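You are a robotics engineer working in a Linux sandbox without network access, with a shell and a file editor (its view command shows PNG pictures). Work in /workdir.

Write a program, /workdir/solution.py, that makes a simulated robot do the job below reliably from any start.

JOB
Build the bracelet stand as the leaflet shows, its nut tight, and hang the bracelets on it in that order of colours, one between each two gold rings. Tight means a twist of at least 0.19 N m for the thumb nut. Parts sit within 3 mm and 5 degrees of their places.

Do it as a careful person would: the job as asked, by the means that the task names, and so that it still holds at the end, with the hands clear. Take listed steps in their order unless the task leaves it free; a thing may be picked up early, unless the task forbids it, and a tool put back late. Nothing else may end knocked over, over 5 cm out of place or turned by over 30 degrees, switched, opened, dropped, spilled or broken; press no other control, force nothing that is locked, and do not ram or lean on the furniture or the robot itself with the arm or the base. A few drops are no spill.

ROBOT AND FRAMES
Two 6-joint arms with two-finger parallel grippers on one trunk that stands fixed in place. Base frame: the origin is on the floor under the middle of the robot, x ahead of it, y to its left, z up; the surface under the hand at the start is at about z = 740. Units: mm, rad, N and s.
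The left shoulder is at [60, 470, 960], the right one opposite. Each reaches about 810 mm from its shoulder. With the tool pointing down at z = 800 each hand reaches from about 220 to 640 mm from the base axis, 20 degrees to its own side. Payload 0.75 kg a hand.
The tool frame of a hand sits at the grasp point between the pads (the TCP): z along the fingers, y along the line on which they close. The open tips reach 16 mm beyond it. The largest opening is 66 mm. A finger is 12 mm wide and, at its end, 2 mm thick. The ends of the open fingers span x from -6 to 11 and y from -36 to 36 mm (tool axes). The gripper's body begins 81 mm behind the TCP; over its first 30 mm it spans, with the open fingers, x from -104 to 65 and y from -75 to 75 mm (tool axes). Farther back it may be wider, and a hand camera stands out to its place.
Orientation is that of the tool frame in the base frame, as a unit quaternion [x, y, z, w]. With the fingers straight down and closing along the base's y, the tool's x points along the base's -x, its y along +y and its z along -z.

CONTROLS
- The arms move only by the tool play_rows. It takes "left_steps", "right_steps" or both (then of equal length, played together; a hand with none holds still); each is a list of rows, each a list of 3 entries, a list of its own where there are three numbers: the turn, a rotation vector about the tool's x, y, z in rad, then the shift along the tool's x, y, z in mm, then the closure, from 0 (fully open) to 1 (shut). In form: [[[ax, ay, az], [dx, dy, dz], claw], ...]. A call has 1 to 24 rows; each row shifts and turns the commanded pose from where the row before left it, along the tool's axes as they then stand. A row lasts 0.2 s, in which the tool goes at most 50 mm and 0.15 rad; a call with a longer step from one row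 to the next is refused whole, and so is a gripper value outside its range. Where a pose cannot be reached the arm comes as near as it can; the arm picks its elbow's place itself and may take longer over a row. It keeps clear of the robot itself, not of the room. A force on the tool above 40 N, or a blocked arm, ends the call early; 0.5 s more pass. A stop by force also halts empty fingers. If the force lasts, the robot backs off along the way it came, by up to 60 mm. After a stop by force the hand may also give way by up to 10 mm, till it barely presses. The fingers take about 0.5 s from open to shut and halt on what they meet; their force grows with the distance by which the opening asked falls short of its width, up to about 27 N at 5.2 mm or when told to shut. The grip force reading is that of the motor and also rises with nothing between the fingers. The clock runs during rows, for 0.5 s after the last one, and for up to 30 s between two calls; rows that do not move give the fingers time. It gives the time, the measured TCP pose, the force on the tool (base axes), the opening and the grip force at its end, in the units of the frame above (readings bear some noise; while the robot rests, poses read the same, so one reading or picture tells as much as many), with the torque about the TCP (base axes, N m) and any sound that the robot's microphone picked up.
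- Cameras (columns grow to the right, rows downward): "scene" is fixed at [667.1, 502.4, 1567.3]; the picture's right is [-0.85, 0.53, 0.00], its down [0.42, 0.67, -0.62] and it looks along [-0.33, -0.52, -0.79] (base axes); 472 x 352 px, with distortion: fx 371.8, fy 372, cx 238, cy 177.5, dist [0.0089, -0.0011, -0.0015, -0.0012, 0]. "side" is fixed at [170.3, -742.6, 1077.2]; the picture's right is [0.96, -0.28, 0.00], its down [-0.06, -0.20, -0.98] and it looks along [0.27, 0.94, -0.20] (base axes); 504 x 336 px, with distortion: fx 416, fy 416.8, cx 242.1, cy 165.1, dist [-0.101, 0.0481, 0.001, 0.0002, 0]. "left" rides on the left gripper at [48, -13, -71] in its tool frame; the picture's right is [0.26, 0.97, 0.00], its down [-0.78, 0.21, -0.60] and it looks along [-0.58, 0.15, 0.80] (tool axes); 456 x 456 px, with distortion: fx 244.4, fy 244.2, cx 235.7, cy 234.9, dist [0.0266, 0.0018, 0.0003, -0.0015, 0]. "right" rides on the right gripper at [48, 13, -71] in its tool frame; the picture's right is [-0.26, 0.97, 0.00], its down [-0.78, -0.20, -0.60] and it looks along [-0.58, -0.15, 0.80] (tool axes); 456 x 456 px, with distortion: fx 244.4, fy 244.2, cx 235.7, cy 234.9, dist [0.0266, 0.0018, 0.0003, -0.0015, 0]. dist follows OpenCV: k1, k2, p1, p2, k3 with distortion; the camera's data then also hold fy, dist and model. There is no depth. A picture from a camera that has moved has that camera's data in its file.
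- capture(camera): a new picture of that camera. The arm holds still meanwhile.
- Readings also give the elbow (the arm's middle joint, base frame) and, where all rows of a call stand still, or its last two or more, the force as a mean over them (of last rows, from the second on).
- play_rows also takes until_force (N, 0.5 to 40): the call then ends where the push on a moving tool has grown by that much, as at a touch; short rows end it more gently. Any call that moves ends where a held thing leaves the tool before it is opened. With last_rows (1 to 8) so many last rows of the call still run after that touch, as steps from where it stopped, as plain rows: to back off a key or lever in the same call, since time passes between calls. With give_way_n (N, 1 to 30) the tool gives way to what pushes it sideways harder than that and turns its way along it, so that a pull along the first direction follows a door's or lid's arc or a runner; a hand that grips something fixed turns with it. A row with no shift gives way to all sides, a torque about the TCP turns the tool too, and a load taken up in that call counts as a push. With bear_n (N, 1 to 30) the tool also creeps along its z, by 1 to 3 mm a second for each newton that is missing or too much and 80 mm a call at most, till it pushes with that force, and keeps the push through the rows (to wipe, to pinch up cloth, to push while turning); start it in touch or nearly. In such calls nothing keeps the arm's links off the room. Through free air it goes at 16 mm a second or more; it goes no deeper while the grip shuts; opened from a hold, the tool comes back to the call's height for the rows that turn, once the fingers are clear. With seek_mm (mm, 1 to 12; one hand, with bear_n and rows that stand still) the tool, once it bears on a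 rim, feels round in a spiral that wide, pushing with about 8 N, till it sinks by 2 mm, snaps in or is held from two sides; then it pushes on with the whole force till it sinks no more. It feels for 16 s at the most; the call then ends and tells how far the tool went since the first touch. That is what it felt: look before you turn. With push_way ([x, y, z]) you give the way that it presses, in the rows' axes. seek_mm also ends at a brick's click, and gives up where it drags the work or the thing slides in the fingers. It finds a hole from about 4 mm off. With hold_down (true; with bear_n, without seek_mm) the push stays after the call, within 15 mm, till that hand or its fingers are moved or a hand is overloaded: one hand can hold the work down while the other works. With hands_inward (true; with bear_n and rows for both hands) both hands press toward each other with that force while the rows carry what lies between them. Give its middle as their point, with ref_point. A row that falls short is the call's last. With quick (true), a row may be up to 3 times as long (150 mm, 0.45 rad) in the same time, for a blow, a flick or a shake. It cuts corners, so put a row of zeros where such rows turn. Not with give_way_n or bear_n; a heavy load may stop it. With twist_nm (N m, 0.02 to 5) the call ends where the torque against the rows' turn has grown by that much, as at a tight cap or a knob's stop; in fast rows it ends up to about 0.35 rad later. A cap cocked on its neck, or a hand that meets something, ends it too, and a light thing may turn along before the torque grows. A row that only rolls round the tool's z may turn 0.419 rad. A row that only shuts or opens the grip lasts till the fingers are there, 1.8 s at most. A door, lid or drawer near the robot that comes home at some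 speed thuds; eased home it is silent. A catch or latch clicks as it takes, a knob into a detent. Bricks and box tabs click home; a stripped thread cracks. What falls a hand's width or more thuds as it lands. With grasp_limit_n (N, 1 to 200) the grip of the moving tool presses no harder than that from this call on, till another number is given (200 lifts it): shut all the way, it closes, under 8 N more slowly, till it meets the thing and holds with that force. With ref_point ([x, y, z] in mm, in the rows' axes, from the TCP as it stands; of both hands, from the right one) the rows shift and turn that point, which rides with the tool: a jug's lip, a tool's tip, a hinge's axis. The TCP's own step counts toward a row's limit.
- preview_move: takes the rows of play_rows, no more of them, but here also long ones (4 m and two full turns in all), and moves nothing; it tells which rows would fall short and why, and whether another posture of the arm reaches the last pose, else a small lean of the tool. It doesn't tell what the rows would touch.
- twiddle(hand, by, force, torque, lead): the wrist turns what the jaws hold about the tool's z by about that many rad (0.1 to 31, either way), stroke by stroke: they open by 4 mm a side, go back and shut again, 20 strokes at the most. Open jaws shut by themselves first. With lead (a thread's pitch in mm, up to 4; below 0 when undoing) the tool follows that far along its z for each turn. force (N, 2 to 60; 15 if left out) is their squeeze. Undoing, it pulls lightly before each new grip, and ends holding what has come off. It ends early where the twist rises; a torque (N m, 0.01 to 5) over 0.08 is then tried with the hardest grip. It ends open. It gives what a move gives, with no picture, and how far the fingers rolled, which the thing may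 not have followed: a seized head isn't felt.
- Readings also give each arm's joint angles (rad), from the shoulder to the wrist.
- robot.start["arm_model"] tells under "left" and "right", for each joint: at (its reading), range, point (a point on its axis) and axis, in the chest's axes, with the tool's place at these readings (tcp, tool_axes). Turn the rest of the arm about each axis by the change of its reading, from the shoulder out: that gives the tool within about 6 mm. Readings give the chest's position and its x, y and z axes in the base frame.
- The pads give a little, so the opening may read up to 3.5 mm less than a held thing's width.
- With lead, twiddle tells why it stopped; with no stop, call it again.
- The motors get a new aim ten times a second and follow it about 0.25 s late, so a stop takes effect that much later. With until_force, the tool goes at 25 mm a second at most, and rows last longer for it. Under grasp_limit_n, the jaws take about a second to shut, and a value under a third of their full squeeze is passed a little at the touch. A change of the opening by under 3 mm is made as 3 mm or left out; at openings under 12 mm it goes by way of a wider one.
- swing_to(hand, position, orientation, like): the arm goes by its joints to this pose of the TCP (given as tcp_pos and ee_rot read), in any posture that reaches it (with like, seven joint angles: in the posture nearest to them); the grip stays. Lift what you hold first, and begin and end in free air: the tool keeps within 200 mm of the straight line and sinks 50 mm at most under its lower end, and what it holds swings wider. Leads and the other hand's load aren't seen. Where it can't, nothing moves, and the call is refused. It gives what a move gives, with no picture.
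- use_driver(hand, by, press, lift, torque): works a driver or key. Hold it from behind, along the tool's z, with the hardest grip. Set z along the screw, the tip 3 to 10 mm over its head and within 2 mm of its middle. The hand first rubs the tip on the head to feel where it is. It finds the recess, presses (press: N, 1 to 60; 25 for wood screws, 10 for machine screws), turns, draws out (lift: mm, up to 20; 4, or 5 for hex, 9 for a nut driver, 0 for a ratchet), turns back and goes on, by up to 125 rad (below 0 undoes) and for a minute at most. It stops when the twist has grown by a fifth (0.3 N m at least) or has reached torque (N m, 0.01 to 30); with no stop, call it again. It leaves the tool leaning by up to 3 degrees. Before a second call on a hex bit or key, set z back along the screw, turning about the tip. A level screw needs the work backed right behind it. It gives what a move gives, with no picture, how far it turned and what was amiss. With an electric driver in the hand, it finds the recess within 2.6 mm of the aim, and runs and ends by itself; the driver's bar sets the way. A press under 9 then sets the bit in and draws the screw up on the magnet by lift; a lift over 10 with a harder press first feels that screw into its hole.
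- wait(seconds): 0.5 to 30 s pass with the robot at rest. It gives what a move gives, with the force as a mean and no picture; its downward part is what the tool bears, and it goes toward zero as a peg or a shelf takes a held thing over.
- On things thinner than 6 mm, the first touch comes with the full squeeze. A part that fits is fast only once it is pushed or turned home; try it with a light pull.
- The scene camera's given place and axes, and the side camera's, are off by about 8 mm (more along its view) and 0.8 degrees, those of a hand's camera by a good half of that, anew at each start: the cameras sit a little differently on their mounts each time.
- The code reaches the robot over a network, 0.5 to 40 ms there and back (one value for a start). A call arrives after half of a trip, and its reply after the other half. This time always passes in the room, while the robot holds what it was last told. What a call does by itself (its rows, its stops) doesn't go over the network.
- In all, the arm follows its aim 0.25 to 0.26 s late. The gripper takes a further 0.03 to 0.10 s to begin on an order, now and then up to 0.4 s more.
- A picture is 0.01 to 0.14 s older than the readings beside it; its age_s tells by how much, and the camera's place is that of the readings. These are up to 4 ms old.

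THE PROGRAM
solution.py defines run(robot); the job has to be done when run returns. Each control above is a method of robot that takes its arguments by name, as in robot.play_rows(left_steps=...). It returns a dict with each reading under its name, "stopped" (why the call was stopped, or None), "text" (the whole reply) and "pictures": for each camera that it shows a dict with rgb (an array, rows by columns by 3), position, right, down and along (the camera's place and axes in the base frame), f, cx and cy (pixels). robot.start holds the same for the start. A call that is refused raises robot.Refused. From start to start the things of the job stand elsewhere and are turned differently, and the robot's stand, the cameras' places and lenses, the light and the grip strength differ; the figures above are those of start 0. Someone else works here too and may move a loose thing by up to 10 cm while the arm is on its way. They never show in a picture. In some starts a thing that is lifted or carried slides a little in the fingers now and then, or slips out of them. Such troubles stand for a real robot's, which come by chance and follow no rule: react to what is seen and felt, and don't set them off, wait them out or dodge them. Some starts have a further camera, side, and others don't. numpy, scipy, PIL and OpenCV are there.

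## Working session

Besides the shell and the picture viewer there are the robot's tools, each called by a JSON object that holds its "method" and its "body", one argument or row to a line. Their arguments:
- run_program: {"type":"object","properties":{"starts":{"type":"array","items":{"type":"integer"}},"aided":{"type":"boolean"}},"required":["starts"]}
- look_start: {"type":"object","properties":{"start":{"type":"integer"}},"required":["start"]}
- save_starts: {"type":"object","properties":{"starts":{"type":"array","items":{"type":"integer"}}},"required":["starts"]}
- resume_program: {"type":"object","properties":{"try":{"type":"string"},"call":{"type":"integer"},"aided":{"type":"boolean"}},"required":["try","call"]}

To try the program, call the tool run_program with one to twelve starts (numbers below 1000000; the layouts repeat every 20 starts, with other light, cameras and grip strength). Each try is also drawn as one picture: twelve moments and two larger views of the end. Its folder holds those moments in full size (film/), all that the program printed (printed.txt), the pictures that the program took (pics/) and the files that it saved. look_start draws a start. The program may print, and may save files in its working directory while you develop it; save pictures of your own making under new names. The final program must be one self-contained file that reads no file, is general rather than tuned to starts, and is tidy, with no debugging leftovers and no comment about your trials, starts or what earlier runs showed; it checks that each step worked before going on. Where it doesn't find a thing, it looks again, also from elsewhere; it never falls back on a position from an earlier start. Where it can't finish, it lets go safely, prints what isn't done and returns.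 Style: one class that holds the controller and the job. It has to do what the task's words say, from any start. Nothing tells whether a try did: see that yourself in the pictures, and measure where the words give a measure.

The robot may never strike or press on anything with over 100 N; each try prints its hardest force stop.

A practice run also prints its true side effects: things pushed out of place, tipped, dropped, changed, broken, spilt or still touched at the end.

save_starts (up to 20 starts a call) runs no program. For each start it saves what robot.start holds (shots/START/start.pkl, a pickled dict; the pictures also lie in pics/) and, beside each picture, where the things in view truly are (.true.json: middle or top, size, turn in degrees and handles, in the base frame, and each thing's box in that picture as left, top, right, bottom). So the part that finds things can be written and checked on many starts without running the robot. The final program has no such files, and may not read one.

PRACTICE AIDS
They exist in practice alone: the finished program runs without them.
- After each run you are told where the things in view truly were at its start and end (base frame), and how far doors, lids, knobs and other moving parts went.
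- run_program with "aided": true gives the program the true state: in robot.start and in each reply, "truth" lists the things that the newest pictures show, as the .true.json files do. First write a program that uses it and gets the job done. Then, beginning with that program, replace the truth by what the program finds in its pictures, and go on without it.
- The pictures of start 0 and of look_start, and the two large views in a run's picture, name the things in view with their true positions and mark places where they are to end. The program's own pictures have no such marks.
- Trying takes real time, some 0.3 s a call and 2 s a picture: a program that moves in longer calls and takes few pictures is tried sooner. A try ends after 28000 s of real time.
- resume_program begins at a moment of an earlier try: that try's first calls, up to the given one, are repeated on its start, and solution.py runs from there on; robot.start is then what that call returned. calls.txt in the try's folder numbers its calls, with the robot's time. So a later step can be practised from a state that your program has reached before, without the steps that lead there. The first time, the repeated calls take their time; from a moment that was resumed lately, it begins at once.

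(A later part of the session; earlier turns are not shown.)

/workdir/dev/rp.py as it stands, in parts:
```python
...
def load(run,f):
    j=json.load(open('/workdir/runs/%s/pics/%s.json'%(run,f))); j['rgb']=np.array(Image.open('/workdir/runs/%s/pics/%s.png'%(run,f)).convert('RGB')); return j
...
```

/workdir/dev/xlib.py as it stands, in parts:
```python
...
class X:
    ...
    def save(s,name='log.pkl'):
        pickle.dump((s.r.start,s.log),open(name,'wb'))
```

{"method": "run_program", "body": {
  "starts": [420,422,423,424,426,428,430,431,436,441,445,465]
}}

```text
start 420: the program ran to its end; ended at 1243 s after 737 calls; force stops 0; side effects: none; picture: runs/084_start420/film.png
truly, at the start (base frame, mm): square post middle [538.0, -175.0, 846.0], turned -90.0 degrees; square sleeve middle [461.0, 324.0, 760.0], turned 131.0 degrees; velvet bar middle [330.0, 35.0, 780.0], turned -90.0 degrees; bead bracelet middle [427.0, 230.0, 792.0], turned -171.0 degrees; bead bracelet middle [427.0, -210.0, 792.0], turned -171.0 degrees; bead bracelet middle [427.0, -110.0, 792.0], turned -171.0 degrees; bead bracelet middle [427.0, 280.0, 792.0], turned -171.0 degrees; bead bracelet middle [427.0, 180.0, 792.0], turned -171.0 degrees; bead bracelet middle [427.0, -160.0, 792.0], turned -171.0 degrees; thumb nut middle [535.0, 260.0, 760.0], turned 90.0 degrees; bracelet board middle [435.0, 35.0, 761.0], turned -90.0 degrees; marble foot middle [495.0, 35.0, 765.0], turned -90.0 degrees
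truly, at the end (base frame, mm): square post middle [495.0, 35.0, 850.0], turned -90.0 degrees; square sleeve middle [495.0, 35.0, 786.0], turned 179.0 degrees; velvet bar middle [495.0, 35.0, 913.0], turned -90.0 degrees; bead bracelet middle [497.0, 138.0, 905.0], turned -1.0 degrees; bead bracelet middle [496.0, 105.0, 905.0], turned 180.0 degrees; bead bracelet middle [495.0, 74.0, 905.0], turned -180.0 degrees; bead bracelet middle [495.0, -4.0, 905.0], turned 180.0 degrees; bead bracelet middle [495.0, -37.0, 905.0], turned 180.0 degrees; bead bracelet middle [495.0, -68.0, 905.0], turned -1.0 degrees; thumb nut middle [495.0, 35.0, 941.0], turned 138.0 degrees

start 422: the program ran to its end; ended at 1372 s after 739 calls; force stops 0; side effects: none; picture: runs/084_start422/film.png
truly, at the start (base frame, mm): square post middle [538.0, -175.0, 846.0], turned -90.0 degrees; square sleeve middle [390.0, 336.0, 756.0], turned -38.0 degrees; velvet bar middle [330.0, 35.0, 780.0], turned -90.0 degrees; bead bracelet middle [427.0, 230.0, 792.0], turned -173.0 degrees; bead bracelet middle [427.0, -210.0, 792.0], turned -173.0 degrees; bead bracelet middle [427.0, -110.0, 792.0], turned -173.0 degrees; bead bracelet middle [427.0, 280.0, 792.0], turned -173.0 degrees; bead bracelet middle [427.0, 180.0, 792.0], turned -173.0 degrees; bead bracelet middle [427.0, -160.0, 792.0], turned -173.0 degrees; thumb nut middle [550.0, 249.0, 760.0], turned 124.0 degrees; bracelet board middle [435.0, 35.0, 761.0], turned -90.0 degrees; marble foot middle [495.0, 35.0, 765.0], turned -90.0 degrees
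truly, at the end (base frame, mm): square post middle [495.0, 35.0, 850.0], turned -91.0 degrees; square sleeve middle [495.0, 35.0, 786.0], turned -91.0 degrees; velvet bar middle [495.0, 35.0, 913.0], turned -91.0 degrees; bead bracelet middle [497.0, 140.0, 905.0], turned -1.0 degrees; bead bracelet middle [497.0, 105.0, 905.0], turned 178.0 degrees; bead bracelet middle [497.0, 74.0, 905.0], turned 178.0 degrees; bead bracelet middle [495.0, -3.0, 905.0], turned 180.0 degrees; bead bracelet middle [494.0, -37.0, 905.0], turned 179.0 degrees; bead bracelet middle [495.0, -70.0, 905.0], turned -2.0 degrees; thumb nut middle [495.0, 35.0, 941.0], turned 159.0 degrees; oil vial middle [445.0, -645.0, 774.0], turned -90.0 degrees

start 423: the program ran to its end; ended at 1250 s after 724 calls; force stops 0; side effects: none; picture: runs/084_start423/film.png
truly, at the start (base frame, mm): square post middle [538.0, -175.0, 846.0], turned -90.0 degrees; square sleeve middle [521.0, 312.0, 760.0], turned 178.0 degrees; velvet bar middle [330.0, 35.0, 780.0], turned -90.0 degrees; bead bracelet middle [427.0, 230.0, 792.0], turned -172.0 degrees; bead bracelet middle [427.0, -210.0, 792.0], turned -172.0 degrees; bead bracelet middle [427.0, -110.0, 792.0], turned -172.0 degrees; bead bracelet middle [427.0, 280.0, 792.0], turned -172.0 degrees; bead bracelet middle [427.0, 180.0, 792.0], turned -172.0 degrees; bead bracelet middle [427.0, -160.0, 792.0], turned -172.0 degrees; thumb nut middle [535.0, 260.0, 760.0], turned 90.0 degrees; bracelet board middle [435.0, 35.0, 761.0], turned -90.0 degrees; marble foot middle [495.0, 35.0, 765.0], turned -90.0 degrees
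truly, at the end (base frame, mm): square post middle [495.0, 35.0, 850.0], turned -90.0 degrees; square sleeve middle [495.0, 35.0, 786.0], turned -91.0 degrees; velvet bar middle [495.0, 35.0, 913.0], turned -90.0 degrees; bead bracelet middle [497.0, 139.0, 905.0], turned -1.0 degrees; bead bracelet middle [495.0, 105.0, 905.0], turned -180.0 degrees; bead bracelet middle [496.0, 74.0, 905.0], turned 180.0 degrees; bead bracelet middle [495.0, -4.0, 905.0], turned 179.0 degrees; bead bracelet middle [496.0, -36.0, 905.0], turned 180.0 degrees; bead bracelet middle [496.0, -69.0, 905.0], turned -1.0 degrees; thumb nut middle [495.0, 35.0, 941.0], turned 130.0 degrees

start 424: the program ran to its end; ended at 1381 s after 780 calls; force stops 0; side effects: none; picture: runs/084_start424/film.png
truly, at the start (base frame, mm): square post middle [538.0, -175.0, 846.0], turned -90.0 degrees; square sleeve middle [600.0, 329.0, 748.0], turned -50.0 degrees; velvet bar middle [330.0, 35.0, 780.0], turned -90.0 degrees; bead bracelet middle [427.0, 230.0, 792.0], turned -178.0 degrees; bead bracelet middle [427.0, -210.0, 792.0], turned -178.0 degrees; bead bracelet middle [427.0, -110.0, 792.0], turned -178.0 degrees; bead bracelet middle [427.0, 280.0, 792.0], turned -178.0 degrees; bead bracelet middle [427.0, 180.0, 792.0], turned -178.0 degrees; bead bracelet middle [427.0, -160.0, 792.0], turned -178.0 degrees; thumb nut middle [527.0, 241.0, 760.0], turned -166.0 degrees; bracelet board middle [435.0, 35.0, 761.0], turned -90.0 degrees; marble foot middle [495.0, 35.0, 765.0], turned -90.0 degrees; bracelet stand leaflet middle [733.0, 8.0, 873.0], turned -101.0 degrees
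truly, at the end (base frame, mm): square post middle [495.0, 35.0, 850.0], turned -91.0 degrees; square sleeve middle [495.0, 35.0, 786.0], turned -1.0 degrees; velvet bar middle [495.0, 35.0, 913.0], turned -90.0 degrees; bead bracelet middle [497.0, 139.0, 904.0], turned -2.0 degrees; bead bracelet middle [497.0, 105.0, 905.0], turned 180.0 degrees; bead bracelet middle [495.0, 73.0, 905.0], turned -180.0 degrees; bead bracelet middle [496.0, -4.0, 905.0], turned 180.0 degrees; bead bracelet middle [495.0, -36.0, 905.0], turned 179.0 degrees; bead bracelet middle [495.0, -69.0, 905.0], turned -1.0 degrees; thumb nut middle [495.0, 35.0, 941.0], turned -124.0 degrees

start 426: the program ran to its end; ended at 1506 s after 870 calls; force stops 0; side effects: none; picture: runs/084_start426/film.png
truly, at the start (base frame, mm): square post middle [538.0, -125.0, 846.0], turned -90.0 degrees; square sleeve middle [586.0, -31.0, 755.0], turned -93.0 degrees; velvet bar middle [330.0, 85.0, 780.0], turned -90.0 degrees; bead bracelet middle [427.0, 280.0, 792.0], turned 179.0 degrees; bead bracelet middle [427.0, -160.0, 792.0], turned 179.0 degrees; bead bracelet middle [427.0, -60.0, 792.0], turned 179.0 degrees; bead bracelet middle [427.0, 330.0, 792.0], turned 179.0 degrees; bead bracelet middle [427.0, 230.0, 792.0], turned 179.0 degrees; bead bracelet middle [427.0, -110.0, 792.0], turned 179.0 degrees; thumb nut middle [535.0, 310.0, 760.0], turned 90.0 degrees; bracelet board middle [435.0, 85.0, 761.0], turned -90.0 degrees; marble foot middle [495.0, 85.0, 765.0], turned -90.0 degrees; bracelet stand leaflet middle [719.0, 97.0, 873.0], turned -90.0 degrees
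truly, at the end (base frame, mm): square post middle [494.0, 85.0, 850.0], turned -92.0 degrees; square sleeve middle [493.0, 85.0, 786.0], turned -92.0 degrees; velvet bar middle [493.0, 85.0, 913.0], turned -92.0 degrees; bead bracelet middle [497.0, 188.0, 905.0], turned -2.0 degrees; bead bracelet middle [496.0, 156.0, 905.0], turned 179.0 degrees; bead bracelet middle [496.0, 124.0, 905.0], turned -3.0 degrees; bead bracelet middle [493.0, 46.0, 905.0], turned -2.0 degrees; bead bracelet middle [492.0, 14.0, 905.0], turned -3.0 degrees; bead bracelet middle [490.0, -18.0, 905.0], turned -1.0 degrees; thumb nut middle [494.0, 85.0, 941.0], turned 94.0 degrees; oil vial middle [445.0, -595.0, 774.0], turned -90.0 degrees; bracelet board middle [435.0, 85.0, 761.0], turned -90.0 degrees; polish bottle middle [545.0, -560.0, 781.0], turned -90.0 degrees; marble foot middle [493.0, 84.0, 765.0], turned -92.0 degrees

start 428: the program ran to its end; ended at 1317 s after 784 calls; force stops 0; side effects: none; picture: runs/084_start428/film.png
truly, at the start (base frame, mm): square post middle [538.0, -175.0, 846.0], turned -90.0 degrees; square sleeve middle [576.0, 343.0, 754.0], turned 151.0 degrees; velvet bar middle [330.0, 35.0, 780.0], turned -90.0 degrees; bead bracelet middle [427.0, 230.0, 792.0], turned -174.0 degrees; bead bracelet middle [427.0, -210.0, 792.0], turned -174.0 degrees; bead bracelet middle [427.0, -110.0, 792.0], turned -174.0 degrees; bead bracelet middle [427.0, 280.0, 792.0], turned -174.0 degrees; bead bracelet middle [427.0, 180.0, 792.0], turned -174.0 degrees; bead bracelet middle [427.0, -160.0, 792.0], turned -174.0 degrees; thumb nut middle [535.0, 260.0, 760.0], turned 90.0 degrees; bracelet board middle [435.0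, 35.0, 761.0], turned -90.0 degrees; marble foot middle [495.0, 35.0, 765.0], turned -90.0 degrees; bracelet stand leaflet middle [731.0, 43.0, 873.0], turned -95.0 degrees
truly, at the end (base frame, mm): square post middle [495.0, 35.0, 850.0], turned -90.0 degrees; square sleeve middle [495.0, 35.0, 786.0], turned -1.0 degrees; velvet bar middle [495.0, 35.0, 913.0], turned -90.0 degrees; bead bracelet middle [497.0, 139.0, 905.0], turned -1.0 degrees; bead bracelet middle [496.0, 106.0, 905.0], turned 179.0 degrees; bead bracelet middle [496.0, 74.0, 905.0], turned 180.0 degrees; bead bracelet middle [495.0, -3.0, 905.0], turned 179.0 degrees; bead bracelet middle [495.0, -36.0, 905.0], turned 180.0 degrees; bead bracelet middle [496.0, -68.0, 905.0], turned 0.0 degrees; thumb nut middle [495.0, 35.0, 941.0], turned 114.0 degrees

start 430: the program ran to its end; ended at 1338 s after 778 calls; force stops 0; side effects: none; picture: runs/084_start430/film.png
truly, at the start (base frame, mm): square post middle [538.0, -175.0, 846.0], turned -90.0 degrees; square sleeve middle [523.0, -130.0, 760.0], turned -167.0 degrees; velvet bar middle [330.0, 35.0, 780.0], turned -90.0 degrees; bead bracelet middle [427.0, 230.0, 792.0], turned -90.0 degrees; bead bracelet middle [427.0, -210.0, 792.0], turned -91.0 degrees; bead bracelet middle [427.0, -110.0, 792.0], turned -91.0 degrees; bead bracelet middle [427.0, 280.0, 792.0], turned -90.0 degrees; bead bracelet middle [427.0, 180.0, 792.0], turned -90.0 degrees; bead bracelet middle [427.0, -160.0, 792.0], turned -91.0 degrees; thumb nut middle [543.0, 244.0, 760.0], turned 48.0 degrees; bracelet board middle [435.0, 35.0, 761.0], turned -90.0 degrees; marble foot middle [495.0, 35.0, 765.0], turned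 -90.0 degrees
truly, at the end (base frame, mm): square post middle [495.0, 35.0, 850.0], turned -90.0 degrees; square sleeve middle [495.0, 35.0, 786.0], turned 179.0 degrees; velvet bar middle [495.0, 35.0, 913.0], turned -90.0 degrees; bead bracelet middle [497.0, 139.0, 905.0], turned 0.0 degrees; bead bracelet middle [495.0, 105.0, 905.0], turned 179.0 degrees; bead bracelet middle [496.0, 74.0, 905.0], turned -180.0 degrees; bead bracelet middle [495.0, -3.0, 905.0], turned -180.0 degrees; bead bracelet middle [495.0, -36.0, 905.0], turned 180.0 degrees; bead bracelet middle [496.0, -68.0, 905.0], turned 0.0 degrees; thumb nut middle [495.0, 35.0, 941.0], turned 83.0 degrees; oil vial middle [445.0, -645.0, 774.0], turned -90.0 degrees

start 431: the program ran to its end; ended at 1277 s after 747 calls; force stops 0; side effects: none; picture: runs/084_start431/film.png
truly, at the start (base frame, mm): square post middle [538.0, -175.0, 846.0], turned -90.0 degrees; square sleeve middle [427.0, 324.0, 760.0], turned -13.0 degrees; velvet bar middle [330.0, 35.0, 780.0], turned -90.0 degrees; bead bracelet middle [427.0, 230.0, 792.0], turned -171.0 degrees; bead bracelet middle [427.0, -210.0, 792.0], turned -171.0 degrees; bead bracelet middle [427.0, -110.0, 792.0], turned -171.0 degrees; bead bracelet middle [427.0, 280.0, 792.0], turned -171.0 degrees; bead bracelet middle [427.0, 180.0, 792.0], turned -171.0 degrees; bead bracelet middle [427.0, -160.0, 792.0], turned -171.0 degrees; thumb nut middle [546.0, 260.0, 760.0], turned -81.0 degrees; bracelet board middle [435.0, 35.0, 761.0], turned -90.0 degrees; marble foot middle [495.0, 35.0, 765.0], turned -90.0 degrees; bracelet stand leaflet middle [732.0, 117.0, 873.0], turned -84.0 degrees
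truly, at the end (base frame, mm): square post middle [495.0, 36.0, 850.0], turned -90.0 degrees; square sleeve middle [495.0, 35.0, 786.0], turned -1.0 degrees; velvet bar middle [495.0, 36.0, 913.0], turned -90.0 degrees; bead bracelet middle [496.0, 138.0, 905.0], turned -1.0 degrees; bead bracelet middle [496.0, 107.0, 905.0], turned -180.0 degrees; bead bracelet middle [495.0, 73.0, 905.0], turned 180.0 degrees; bead bracelet middle [495.0, -3.0, 905.0], turned 180.0 degrees; bead bracelet middle [494.0, -36.0, 905.0], turned 179.0 degrees; bead bracelet middle [496.0, -68.0, 905.0], turned 0.0 degrees; thumb nut middle [495.0, 36.0, 941.0], turned -53.0 degrees; oil vial middle [445.0, -645.0, 774.0], turned -90.0 degrees

start 436: the program ran to its end; ended at 1454 s after 785 calls; force stops 0; side effects: none; picture: runs/084_start436/film.png
truly, at the start (base frame, mm): square post middle [638.0, -175.0, 846.0], turned -90.0 degrees; square sleeve middle [371.0, 32.0, 748.0], turned 61.0 degrees; velvet bar middle [430.0, 35.0, 780.0], turned -90.0 degrees; bead bracelet middle [527.0, 230.0, 792.0], turned -178.0 degrees; bead bracelet middle [527.0, -210.0, 792.0], turned -178.0 degrees; bead bracelet middle [527.0, -110.0, 792.0], turned -178.0 degrees; bead bracelet middle [527.0, 280.0, 792.0], turned -178.0 degrees; bead bracelet middle [527.0, 180.0, 792.0], turned -178.0 degrees; bead bracelet middle [527.0, -160.0, 792.0], turned -178.0 degrees; thumb nut middle [635.0, 260.0, 760.0], turned 90.0 degrees; bracelet board middle [535.0, 35.0, 761.0], turned -90.0 degrees; marble foot middle [595.0, 35.0, 765.0], turned -90.0 degrees
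truly, at the end (base frame, mm): square post middle [593.0, 35.0, 850.0], turned -93.0 degrees; square sleeve middle [593.0, 35.0, 786.0], turned 87.0 degrees; velvet bar middle [593.0, 35.0, 913.0], turned -91.0 degrees; bead bracelet middle [597.0, 139.0, 905.0], turned -3.0 degrees; bead bracelet middle [595.0, 106.0, 905.0], turned 179.0 degrees; bead bracelet middle [595.0, 74.0, 905.0], turned 179.0 degrees; bead bracelet middle [592.0, -3.0, 905.0], turned 178.0 degrees; bead bracelet middle [592.0, -36.0, 905.0], turned 180.0 degrees; bead bracelet middle [591.0, -68.0, 905.0], turned -2.0 degrees; thumb nut middle [593.0, 35.0, 941.0], turned 139.0 degrees

start 441: the program ran to its end; ended at 1503 s after 855 calls; force stops 0; side effects: none; picture: runs/084_start441/film.png
truly, at the start (base frame, mm): square post middle [638.0, -175.0, 846.0], turned -90.0 degrees; square sleeve middle [370.0, 42.0, 748.0], turned 132.0 degrees; velvet bar middle [430.0, 35.0, 780.0], turned -90.0 degrees; bead bracelet middle [527.0, 230.0, 792.0], turned -178.0 degrees; bead bracelet middle [527.0, -210.0, 792.0], turned -178.0 degrees; bead bracelet middle [527.0, -110.0, 792.0], turned -178.0 degrees; bead bracelet middle [527.0, 280.0, 792.0], turned -178.0 degrees; bead bracelet middle [527.0, 180.0, 792.0], turned -178.0 degrees; bead bracelet middle [527.0, -160.0, 792.0], turned -178.0 degrees; thumb nut middle [631.0, 245.0, 760.0], turned -30.0 degrees; bracelet board middle [535.0, 35.0, 761.0], turned -90.0 degrees; marble foot middle [595.0, 35.0, 765.0], turned -90.0 degrees
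truly, at the end (base frame, mm): square post middle [595.0, 35.0, 850.0], turned -90.0 degrees; square sleeve middle [595.0, 35.0, 786.0], turned 179.0 degrees; velvet bar middle [595.0, 35.0, 913.0], turned -90.0 degrees; bead bracelet middle [596.0, 140.0, 905.0], turned -1.0 degrees; bead bracelet middle [597.0, 106.0, 905.0], turned -179.0 degrees; bead bracelet middle [596.0, 75.0, 905.0], turned -179.0 degrees; bead bracelet middle [595.0, -3.0, 905.0], turned 180.0 degrees; bead bracelet middle [595.0, -35.0, 905.0], turned -180.0 degrees; bead bracelet middle [596.0, -69.0, 905.0], turned 0.0 degrees; thumb nut middle [595.0, 35.0, 941.0], turned -102.0 degrees

start 445: the program ran to its end; ended at 1372 s after 797 calls; force stops 0; side effects: none; picture: runs/084_start445/film.png
truly, at the start (base frame, mm): square post middle [638.0, -175.0, 846.0], turned -90.0 degrees; square sleeve middle [564.0, 356.0, 748.0], turned 64.0 degrees; velvet bar middle [430.0, 35.0, 780.0], turned -90.0 degrees; bead bracelet middle [527.0, 230.0, 792.0], turned -178.0 degrees; bead bracelet middle [527.0, -210.0, 792.0], turned -178.0 degrees; bead bracelet middle [527.0, -110.0, 792.0], turned -178.0 degrees; bead bracelet middle [527.0, 280.0, 792.0], turned -178.0 degrees; bead bracelet middle [527.0, 180.0, 792.0], turned -178.0 degrees; bead bracelet middle [527.0, -160.0, 792.0], turned -178.0 degrees; thumb nut middle [635.0, 260.0, 760.0], turned 90.0 degrees; bracelet board middle [535.0, 35.0, 761.0], turned -90.0 degrees; marble foot middle [595.0, 35.0, 765.0], turned -90.0 degrees
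truly, at the end (base frame, mm): square post middle [595.0, 35.0, 850.0], turned -90.0 degrees; square sleeve middle [595.0, 35.0, 786.0], turned 89.0 degrees; velvet bar middle [595.0, 35.0, 913.0], turned -90.0 degrees; bead bracelet middle [597.0, 138.0, 905.0], turned -1.0 degrees; bead bracelet middle [596.0, 106.0, 905.0], turned -180.0 degrees; bead bracelet middle [596.0, 73.0, 905.0], turned 180.0 degrees; bead bracelet middle [595.0, -5.0, 905.0], turned 179.0 degrees; bead bracelet middle [596.0, -37.0, 905.0], turned 180.0 degrees; bead bracelet middle [595.0, -69.0, 905.0], turned -1.0 degrees; thumb nut middle [595.0, 35.0, 941.0], turned 127.0 degrees

start 465: the program ran to its end; ended at 1578 s after 864 calls; force stops 0; side effects: none; picture: runs/084_start465/film.png
truly, at the start (base frame, mm): square post middle [638.0, -175.0, 846.0], turned -90.0 degrees; square sleeve middle [564.0, 356.0, 748.0], turned 64.0 degrees; velvet bar middle [430.0, 35.0, 780.0], turned -90.0 degrees; bead bracelet middle [527.0, 230.0, 792.0], turned -178.0 degrees; bead bracelet middle [527.0, -210.0, 792.0], turned -178.0 degrees; bead bracelet middle [527.0, -110.0, 792.0], turned -178.0 degrees; bead bracelet middle [527.0, 280.0, 792.0], turned -178.0 degrees; bead bracelet middle [527.0, 180.0, 792.0], turned -178.0 degrees; bead bracelet middle [527.0, -160.0, 792.0], turned -178.0 degrees; thumb nut middle [635.0, 260.0, 760.0], turned 90.0 degrees; bracelet board middle [535.0, 35.0, 761.0], turned -90.0 degrees; marble foot middle [595.0, 35.0, 765.0], turned -90.0 degrees
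truly, at the end (base frame, mm): square post middle [594.0, 36.0, 850.0], turned -90.0 degrees; square sleeve middle [594.0, 36.0, 786.0], turned 88.0 degrees; velvet bar middle [594.0, 36.0, 913.0], turned -92.0 degrees; bead bracelet middle [598.0, 139.0, 905.0], turned -2.0 degrees; bead bracelet middle [597.0, 107.0, 905.0], turned 178.0 degrees; bead bracelet middle [596.0, 75.0, 905.0], turned 178.0 degrees; bead bracelet middle [593.0, -2.0, 905.0], turned 178.0 degrees; bead bracelet middle [593.0, -35.0, 905.0], turned 178.0 degrees; bead bracelet middle [591.0, -67.0, 905.0], turned -2.0 degrees; thumb nut middle [594.0, 36.0, 941.0], turned 133.0 degrees
Mishap: the sleeve is not where it should be.
Mishap: the sleeve has slipped out of the fingers.
```

```bash
cd /workdir && cmp solution.py v/final_083.py && echo same && wc solution.py && python3 -c "import ast;t=ast.parse(open('solution.py').read());print([ (type(n).__name__, getattr(n,'name','')) for n in t.body if isinstance(n,(ast.ClassDef,ast.FunctionDef))])" && grep -nE "open\(|imread|imwrite|pickle|np\.load|np\.save|truth" solution.py | cut -c1-160 | head; ls; ls runs | tail -26; ls runs/084_start465
```

```text
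same
  2311  14202 114714 solution.py
[('FunctionDef', 'pose'), ('FunctionDef', 'cross_matrix'), ('FunctionDef', 'turn'), ('FunctionDef', 'inverse'), ('FunctionDef', 'motion'), ('FunctionDef', 'between'), ('FunctionDef', 'apply'), ('FunctionDef', 'adjoint'), ('FunctionDef', 'raised'), ('FunctionDef', 'behind'), ('FunctionDef', 'spun'), ('FunctionDef', 'yaw_of'), ('FunctionDef', 'unit'), ('FunctionDef', 'tool_axes'), ('FunctionDef', 'spread'), ('FunctionDef', 'chain'), ('FunctionDef', 'screws'), ('FunctionDef', 'stretch'), ('FunctionDef', 'joint_angles'), ('FunctionDef', 'spare_angle'), ('FunctionDef', 'reaching'), ('FunctionDef', 'weight_torques'), ('FunctionDef', 'corners'), ('FunctionDef', 'box_edges'), ('FunctionDef', 'outline'), ('FunctionDef', 'rectangle'), ('FunctionDef', 'circle'), ('FunctionDef', 'drum'), ('FunctionDef', 'around'), ('FunctionDef', 'skin'), ('FunctionDef', 'shape'), ('FunctionDef', 'lookalikes'), ('FunctionDef', 'board_edge'), ('FunctionDef', 'resting_poses'), ('FunctionDef', 'board_shape'), ('FunctionDef', 'bar_shape'), ('FunctionDef', 'sleeve_shape'), ('FunctionDef', 'post_shape'), ('FunctionDef', 'nut_shape'), ('FunctionDef', 'pinching'), ('FunctionDef', 'hold'), ('FunctionDef', 'spins'), ('FunctionDef', 'either_way_up'), ('FunctionDef', 'heights'), ('FunctionDef', 'finger_shape'), ('FunctionDef', 'palm_shape'), ('FunctionDef', 'gather'), ('FunctionDef', 'hidden'), ('FunctionDef', 'gap'), ('FunctionDef', 'camera_pose'), ('FunctionDef', 'project'), ('FunctionDef', 'in_view'), ('FunctionDef', 'pick'), ('FunctionDef', 'hue'), ('FunctionDef', 'hue_gap'), ('FunctionDef', 'goldness'), ('FunctionDef', 'likeness'), ('FunctionDef', 'contour'), ('FunctionDef', 'image_motion'), ('FunctionDef', 'edge_strength'), ('FunctionDef', 'strength_at'), ('FunctionDef',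 'rough_fit'), ('FunctionDef', 'find_edges'), ('FunctionDef', 'distinctness'), ('FunctionDef', 'fine_fit'), ('FunctionDef', 'lasting_doubt'), ('FunctionDef', 'aspects'), ('FunctionDef', 'pose_rater'), ('FunctionDef', 'hunt'), ('FunctionDef', 'lost'), ('ClassDef', 'StandBuilder'), ('FunctionDef', 'run')]
all_true.txt
dev
pics
runs
shots
solution.py
src
src_030
src_034
src_035
src_039
src_040
src_046
src_049
src_054
src_058
start0
v
082_start401
082_start405
083_start412
083_start413
083_start414
083_start415
083_start416
083_start417
083_start418
083_start419
083_start421
083_start425
083_start427
083_start429
084_start420
084_start422
084_start423
084_start424
084_start426
084_start428
084_start430
084_start431
084_start436
084_start441
084_start445
084_start465
calls.txt
film
film.png
pics
printed.txt
solution.py
```

```bash
cd /workdir && grep -niE "leaflet|ORDER" solution.py | cut -c1-200 | head -30; awk '{ if (length($0)>200) c++ } END {print c+0, "long lines"}' solution.py; ls src; ls shots | head -50
```

```text
376:# The leaflet's order, as each bracelet's place along the bar (to the left of the post).
490:# job, then the row of leaflets from its front on. In the base frame: the robot's own beam and mast.
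494:LEAFLETS = shape([np.vstack([corners((0, 205), (-1500, 310), (TABLE, TABLE)),
557:def in_view(picture, points, border=4):
560:    return (points[..., 2] > 15) & np.all((pixels > border) & (pixels < size - 1 - border), -1)
567:                     borderMode=cv2.BORDER_REPLICATE)
641:    with a border of zeros."""
644:        dx, dy = (cv2.Sobel(image, -1, *order, scale=1 / 8) for order in ((1, 0), (0, 1)))
653:        border = ((1, 1), (1, 1), (0, 0))
654:        picture['strength'] = [np.pad(a - cv2.blur(a, (11, 11)), border) * 1.6 ** k
695:    slope = 4 * norm(gaussian_filter1d(profile, 2, axis=1, order=1), axis=2)
1128:        If one is missing, it tries again in another order, and allows for more."""
1130:        for order, more in ((1, 0), (-1, 1), (1, 2), (-1, 6)):
1137:                     for name in list(slacks)[::order]}
1273:        stands or in the given postures. The leaflets are behind the board and every loose part."""
1283:        placed.append((LEAFLETS, self.site @ pose((max(depths + [170]) + 25, 0, 0)), 0))
2292:        """Does the job in the leaflet's order."""
0 long lines
a_geometry.py
b_pictures.py
c_core.py
d_find.py
e_hands.py
f_job.py
0
1
10
11
12
13
14
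15
16
17
18
19
2
3
351
4
405
5
5000
5001
5002
5003
5004
5005
5006
5007
5008
5009
5010
5011
5012
5013
5014
5015
5016
5017
5018
5019
5020
5021
5022
5023
5024
5025
5026
5027
5028
5029
5030
5031
```

```bash
cd /workdir && sed -n 370,392p solution.py | cut -c1-180; sed -n 2286,2311p solution.py; cmp solution.py runs/084_start465/solution.py && echo "same as last run"; ls shots/0 shots/0/pics; python3 - <<'E'
import json,glob
f=sorted(glob.glob('/workdir/shots/0/pics/*scene*.true.json'))
print(f); print(open(f[0]).read()[:1500])
E
for d in runs/083_* runs/084_*; do echo "$d: $(cmp -s solution.py $d/solution.py && echo same) | $(tr '\n' '|' < $d/printed.txt | cut -c1-200)"; done
```

```text
    'bar': bar_shape(),
    'nut': nut_shape(),
}

GOLDEN = ('sleeve', 'nut')

# The leaflet's order, as each bracelet's place along the bar (to the left of the post).
BAYS = {'green': -39., 'yellow': 39., 'blue': -71., 'orange': 71., 'purple': -103.5, 'red': 103.5}
HUES = {'green': 135, 'yellow': 50, 'blue': 225, 'orange': 25, 'purple': 270, 'red': 0}
SHAPES.update(dict.fromkeys(BAYS, shape(beads=circle(RING_RADIUS, 1, 0, BEADS))))


# ---------------------------------------------------------------- holds and courses

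def pinching(place, *angles):
    """The tool pose whose fingertips meet at a place; the angles are those of tool_axes."""
    axes = tool_axes(*angles)
    return pose(place - axes @ PINCH, axes)


def hold(width, opening, cost, depth, *pinch):
    """A way to hold a part: the tool's pose in its axes, with the tips a depth beyond the pinch."""
    return SimpleNamespace(tool=pinching(*pinch) @ pose((0, 0, depth)),
                        if not self.put_down(name, SYMMETRIES[name]):
                            self.put_down(name, [self.flattest(name)])
        with suppress(RuntimeError):
            self.clear_off()

    def work(self):
        """Does the job in the leaflet's order."""
        steps = [(self.survey, 'board', 'finding the parts'),
                 (self.mount, 'post', 'putting the post into the foot'),
                 (self.mount, 'sleeve', 'sliding the sleeve down the post'),
                 (self.mount, 'bar', 'setting the bar on the post'),
                 (self.tighten, 'nut', 'screwing the nut tight'),
                 *[(self.hang, name, f'hanging the {name} bracelet') for name in BAYS],
                 (self.check, 'foot', 'looking the stand over')]
        try:
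            for step, name, _ in steps[len(self.done):]:
                self.persist(step, name)
                self.done.append(name)
        except RuntimeError as trouble:
            left = ', '.join(words for _, _, words in steps[len(self.done):])
            print(f'Stopped: {trouble}. Not done: {left}.')
        self.let_go()


def run(robot):
    StandBuilder(robot).work()
same as last run
shots/0:
pics
start.pkl

shots/0/pics:
000_left.json
000_left.png
000_left.true.json
000_right.json
000_right.png
000_right.true.json
000_scene.json
000_scene.png
000_scene.true.json
000_side.json
000_side.png
000_side.true.json
['/workdir/shots/0/pics/000_scene.true.json']
{"time_s": 0.0, "things": [{"name": "square post", "centre": [538.0, -175.0, 846.0], "size": [18.0, 18.0, 185.0], "yaw": -90.0, "tilt": 0, "foot_top_z": [754.0, 939.0], "box": [132, 131, 152, 177]}, {"name": "square sleeve", "centre": [461.0, 324.0, 760.0], "size": [32.0, 32.0, 16.0], "yaw": 131.0, "tilt": 0, "foot_top_z": [752.0, 768.0], "box": [266, 307, 285, 328]}, {"name": "velvet bar", "centre": [330.0, 35.0, 780.0], "size": [260.0, 40.0, 40.0], "yaw": -90.0, "tilt": 0, "foot_top_z": [760.0, 800.0], "box": [223, 157, 286, 233]}, {"name": "bead bracelet", "centre": [427.0, 230.0, 792.0], "size": [75.0, 75.0, 10.0], "yaw": -171.0, "tilt": 90, "foot_top_z": [754.0, 829.0], "box": [250, 257, 279, 280]}, {"name": "bead bracelet", "centre": [427.0, -210.0, 792.0], "size": [75.0, 75.0, 10.0], "yaw": -171.0, "tilt": 90, "foot_top_z": [754.0, 829.0], "box": [164, 135, 189, 155]}, {"name": "bead bracelet", "centre": [427.0, -110.0, 792.0], "size": [75.0, 75.0, 10.0], "yaw": -171.0, "tilt": 90, "foot_top_z": [754.0, 829.0], "box": [181, 158, 206, 178]}, {"name": "bead bracelet", "centre": [427.0, 280.0, 792.0],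 "size": [75.0, 75.0, 10.0], "yaw": -171.0, "tilt": 90, "foot_top_z": [754.0, 829.0], "box": [263, 274, 292, 298]}, {"name": "bead bracelet", "centre": [427.0, 180.0, 792.0], "size": [75.0, 75.0, 10.0], "yaw": -171.0, "tilt": 90, "foot_top_z": [754.0, 829.0], "box": [238, 240, 266, 262]}, {"name": "bead bracelet", "centre": [427.0, -160.0, 792.0], "size": [75.0, 75.0, 10.0], 
runs/083_start412: same | Mishap: the bar has slipped out of the fingers.|
runs/083_start413: same | 
runs/083_start414: same | 
runs/083_start415: same | Mishap: the nut is not where it should be.|
runs/083_start416: same | 
runs/083_start417: same | 
runs/083_start418: same | 
runs/083_start419: same | 
runs/083_start421: same | 
runs/083_start425: same | 
runs/083_start427: same | 
runs/083_start429: same | 
runs/084_start420: same | 
runs/084_start422: same | 
runs/084_start423: same | 
runs/084_start424: same | 
runs/084_start426: same | 
runs/084_start428: same | 
runs/084_start430: same | 
runs/084_start431: same | 
runs/084_start436: same | 
runs/084_start441: same | 
runs/084_start445: same | 
runs/084_start465: same | Mishap: the sleeve is not where it should be.|Mishap: the sleeve has slipped out of the fingers.|
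```

View /workdir/runs/084_start465/film.png

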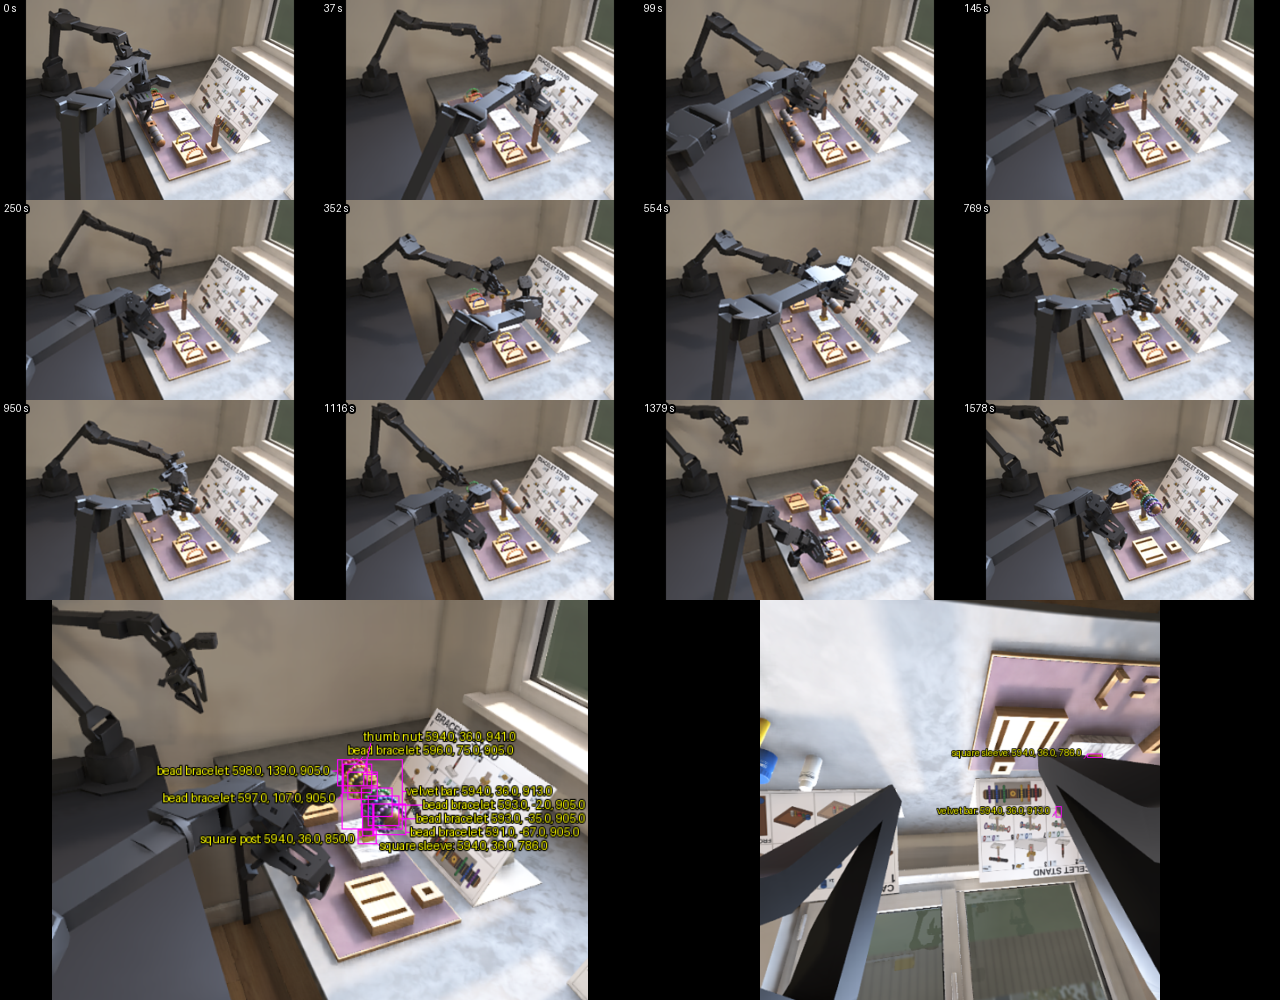

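```bash
cd /workdir && python3 - <<'E'
import json,glob
for cam in ('scene','left','right','side'):
    t=json.load(open(f'/workdir/shots/0/pics/000_{cam}.true.json'))
    print(cam,[(x['name'],x.get('centre'),x.get('yaw'),x.get('box')) for x in t['things'] if 'bracelet' not in x['name']])
print(open('/workdir/shots/0/pics/000_right.json').read())
E
ls runs/084_start465/film; ls dev | grep -i -E "leaf|order"; ls pics | grep -i -E "leaf|order"; python3 -c "
from PIL import Image; import glob
for f in sorted(glob.glob('/workdir/runs/084_start465/film/*')): print(f, Image.open(f).size)"; for d in runs/083_* runs/084_*; do echo -n "$(ls $d/film 2>/dev/null| wc -l) "; done
```

```text
scene [('square post', [538.0, -175.0, 846.0], -90.0, [132, 131, 152, 177]), ('square sleeve', [461.0, 324.0, 760.0], 131.0, [266, 307, 285, 328]), ('velvet bar', [330.0, 35.0, 780.0], -90.0, [223, 157, 286, 233]), ('thumb nut', [535.0, 260.0, 760.0], 90.0, [224, 303, 237, 317]), ('marble foot', [495.0, 35.0, 765.0], -90.0, [165, 191, 231, 261])]
left [('square post', [538.0, -175.0, 846.0], -90.0, [9, 264, 49, 296]), ('square sleeve', [461.0, 324.0, 760.0], 131.0, None), ('velvet bar', [330.0, 35.0, 780.0], -90.0, [98, 105, 286, 171]), ('thumb nut', [535.0, 260.0, 760.0], 90.0, [288, 254, 302, 267]), ('marble foot', [495.0, 35.0, 765.0], -90.0, [144, 196, 236, 257])]
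right [('square post', [538.0, -175.0, 846.0], -90.0, [232, 250, 249, 354]), ('square sleeve', [461.0, 324.0, 760.0], 131.0, None), ('velvet bar', [330.0, 35.0, 780.0], -90.0, [263, 17, 476, 124]), ('thumb nut', [535.0, 260.0, 760.0], 90.0, None), ('marble foot', [495.0, 35.0, 765.0], -90.0, [314, 152, 449, 245])]
side [('square post', [538.0, -175.0, 846.0], -90.0, [351, 169, 370, 269]), ('square sleeve', [461.0, 324.0, 760.0], 131.0, None), ('velvet bar', [330.0, 35.0, 780.0], -90.0, [191, 205, 236, 268]), ('thumb nut', [535.0, 260.0, 760.0], 90.0, [264, 198, 274, 207]), ('marble foot', [495.0, 35.0, 765.0], -90.0, [253, 212, 326, 251])]
{"position": [278.5, -118.6, 1079.5], "right": [0.2526, 0.9674, -0.0174], "down": [0.782, -0.1934, 0.5925], "along": [0.5698, -0.1633, -0.8053], "f": 244.4, "cx": 235.7, "cy": 234.9, "fy": 244.2, "dist": [0.0266, 0.0018, 0.0003, -0.0015, 0], "model": "radial", "age_s": 0.032}
00_0s.png
01_37s.png
02_99s.png
03_145s.png
04_250s.png
05_352s.png
06_554s.png
07_769s.png
08_950s.png
09_1116s.png
10_1379s.png
11_1578s.png
/workdir/runs/084_start465/film/00_0s.png (640, 400)
/workdir/runs/084_start465/film/01_37s.png (640, 400)
/workdir/runs/084_start465/film/02_99s.png (640, 400)
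/workdir/runs/084_start465/film/03_145s.png (640, 400)
/workdir/runs/084_start465/film/04_250s.png (640, 400)
/workdir/runs/084_start465/film/05_352s.png (640, 400)
/workdir/runs/084_start465/film/06_554s.png (640, 400)
/workdir/runs/084_start465/film/07_769s.png (640, 400)
/workdir/runs/084_start465/film/08_950s.png (640, 400)
/workdir/runs/084_start465/film/09_1116s.png (640, 400)
/workdir/runs/084_start465/film/10_1379s.png (640, 400)
/workdir/runs/084_start465/film/11_1578s.png (640, 400)
12 12 12 12 12 12 12 12 12 12 12 12 12 12 12 12 12 12 12 12 12 12 12 12 
```

```bash
cd /workdir && python3 - <<'E'
from PIL import Image, ImageDraw
import glob
ds=sorted(glob.glob('runs/083_*')+glob.glob('runs/084_*'),key=lambda d:int(d.split('start')[1]))
for k in range(2):
    sheet=Image.new('RGB',(4*480,3*480))
    for i,d in enumerate(ds[12*k:12*k+12]):
        f=sorted(glob.glob(d+'/film/*'))[-1]
        im=Image.open(f).convert('RGB').crop((170,30,570,400)).resize((480,444),Image.LANCZOS)
        ImageDraw.Draw(im).text((4,4),d.split('start')[1],fill=(255,255,0))
        sheet.paste(im,((i%4)*480,(i//4)*480))
    sheet.save(f'pics/end_sheet_{k}.png')
E
```

```text
(no output)
```

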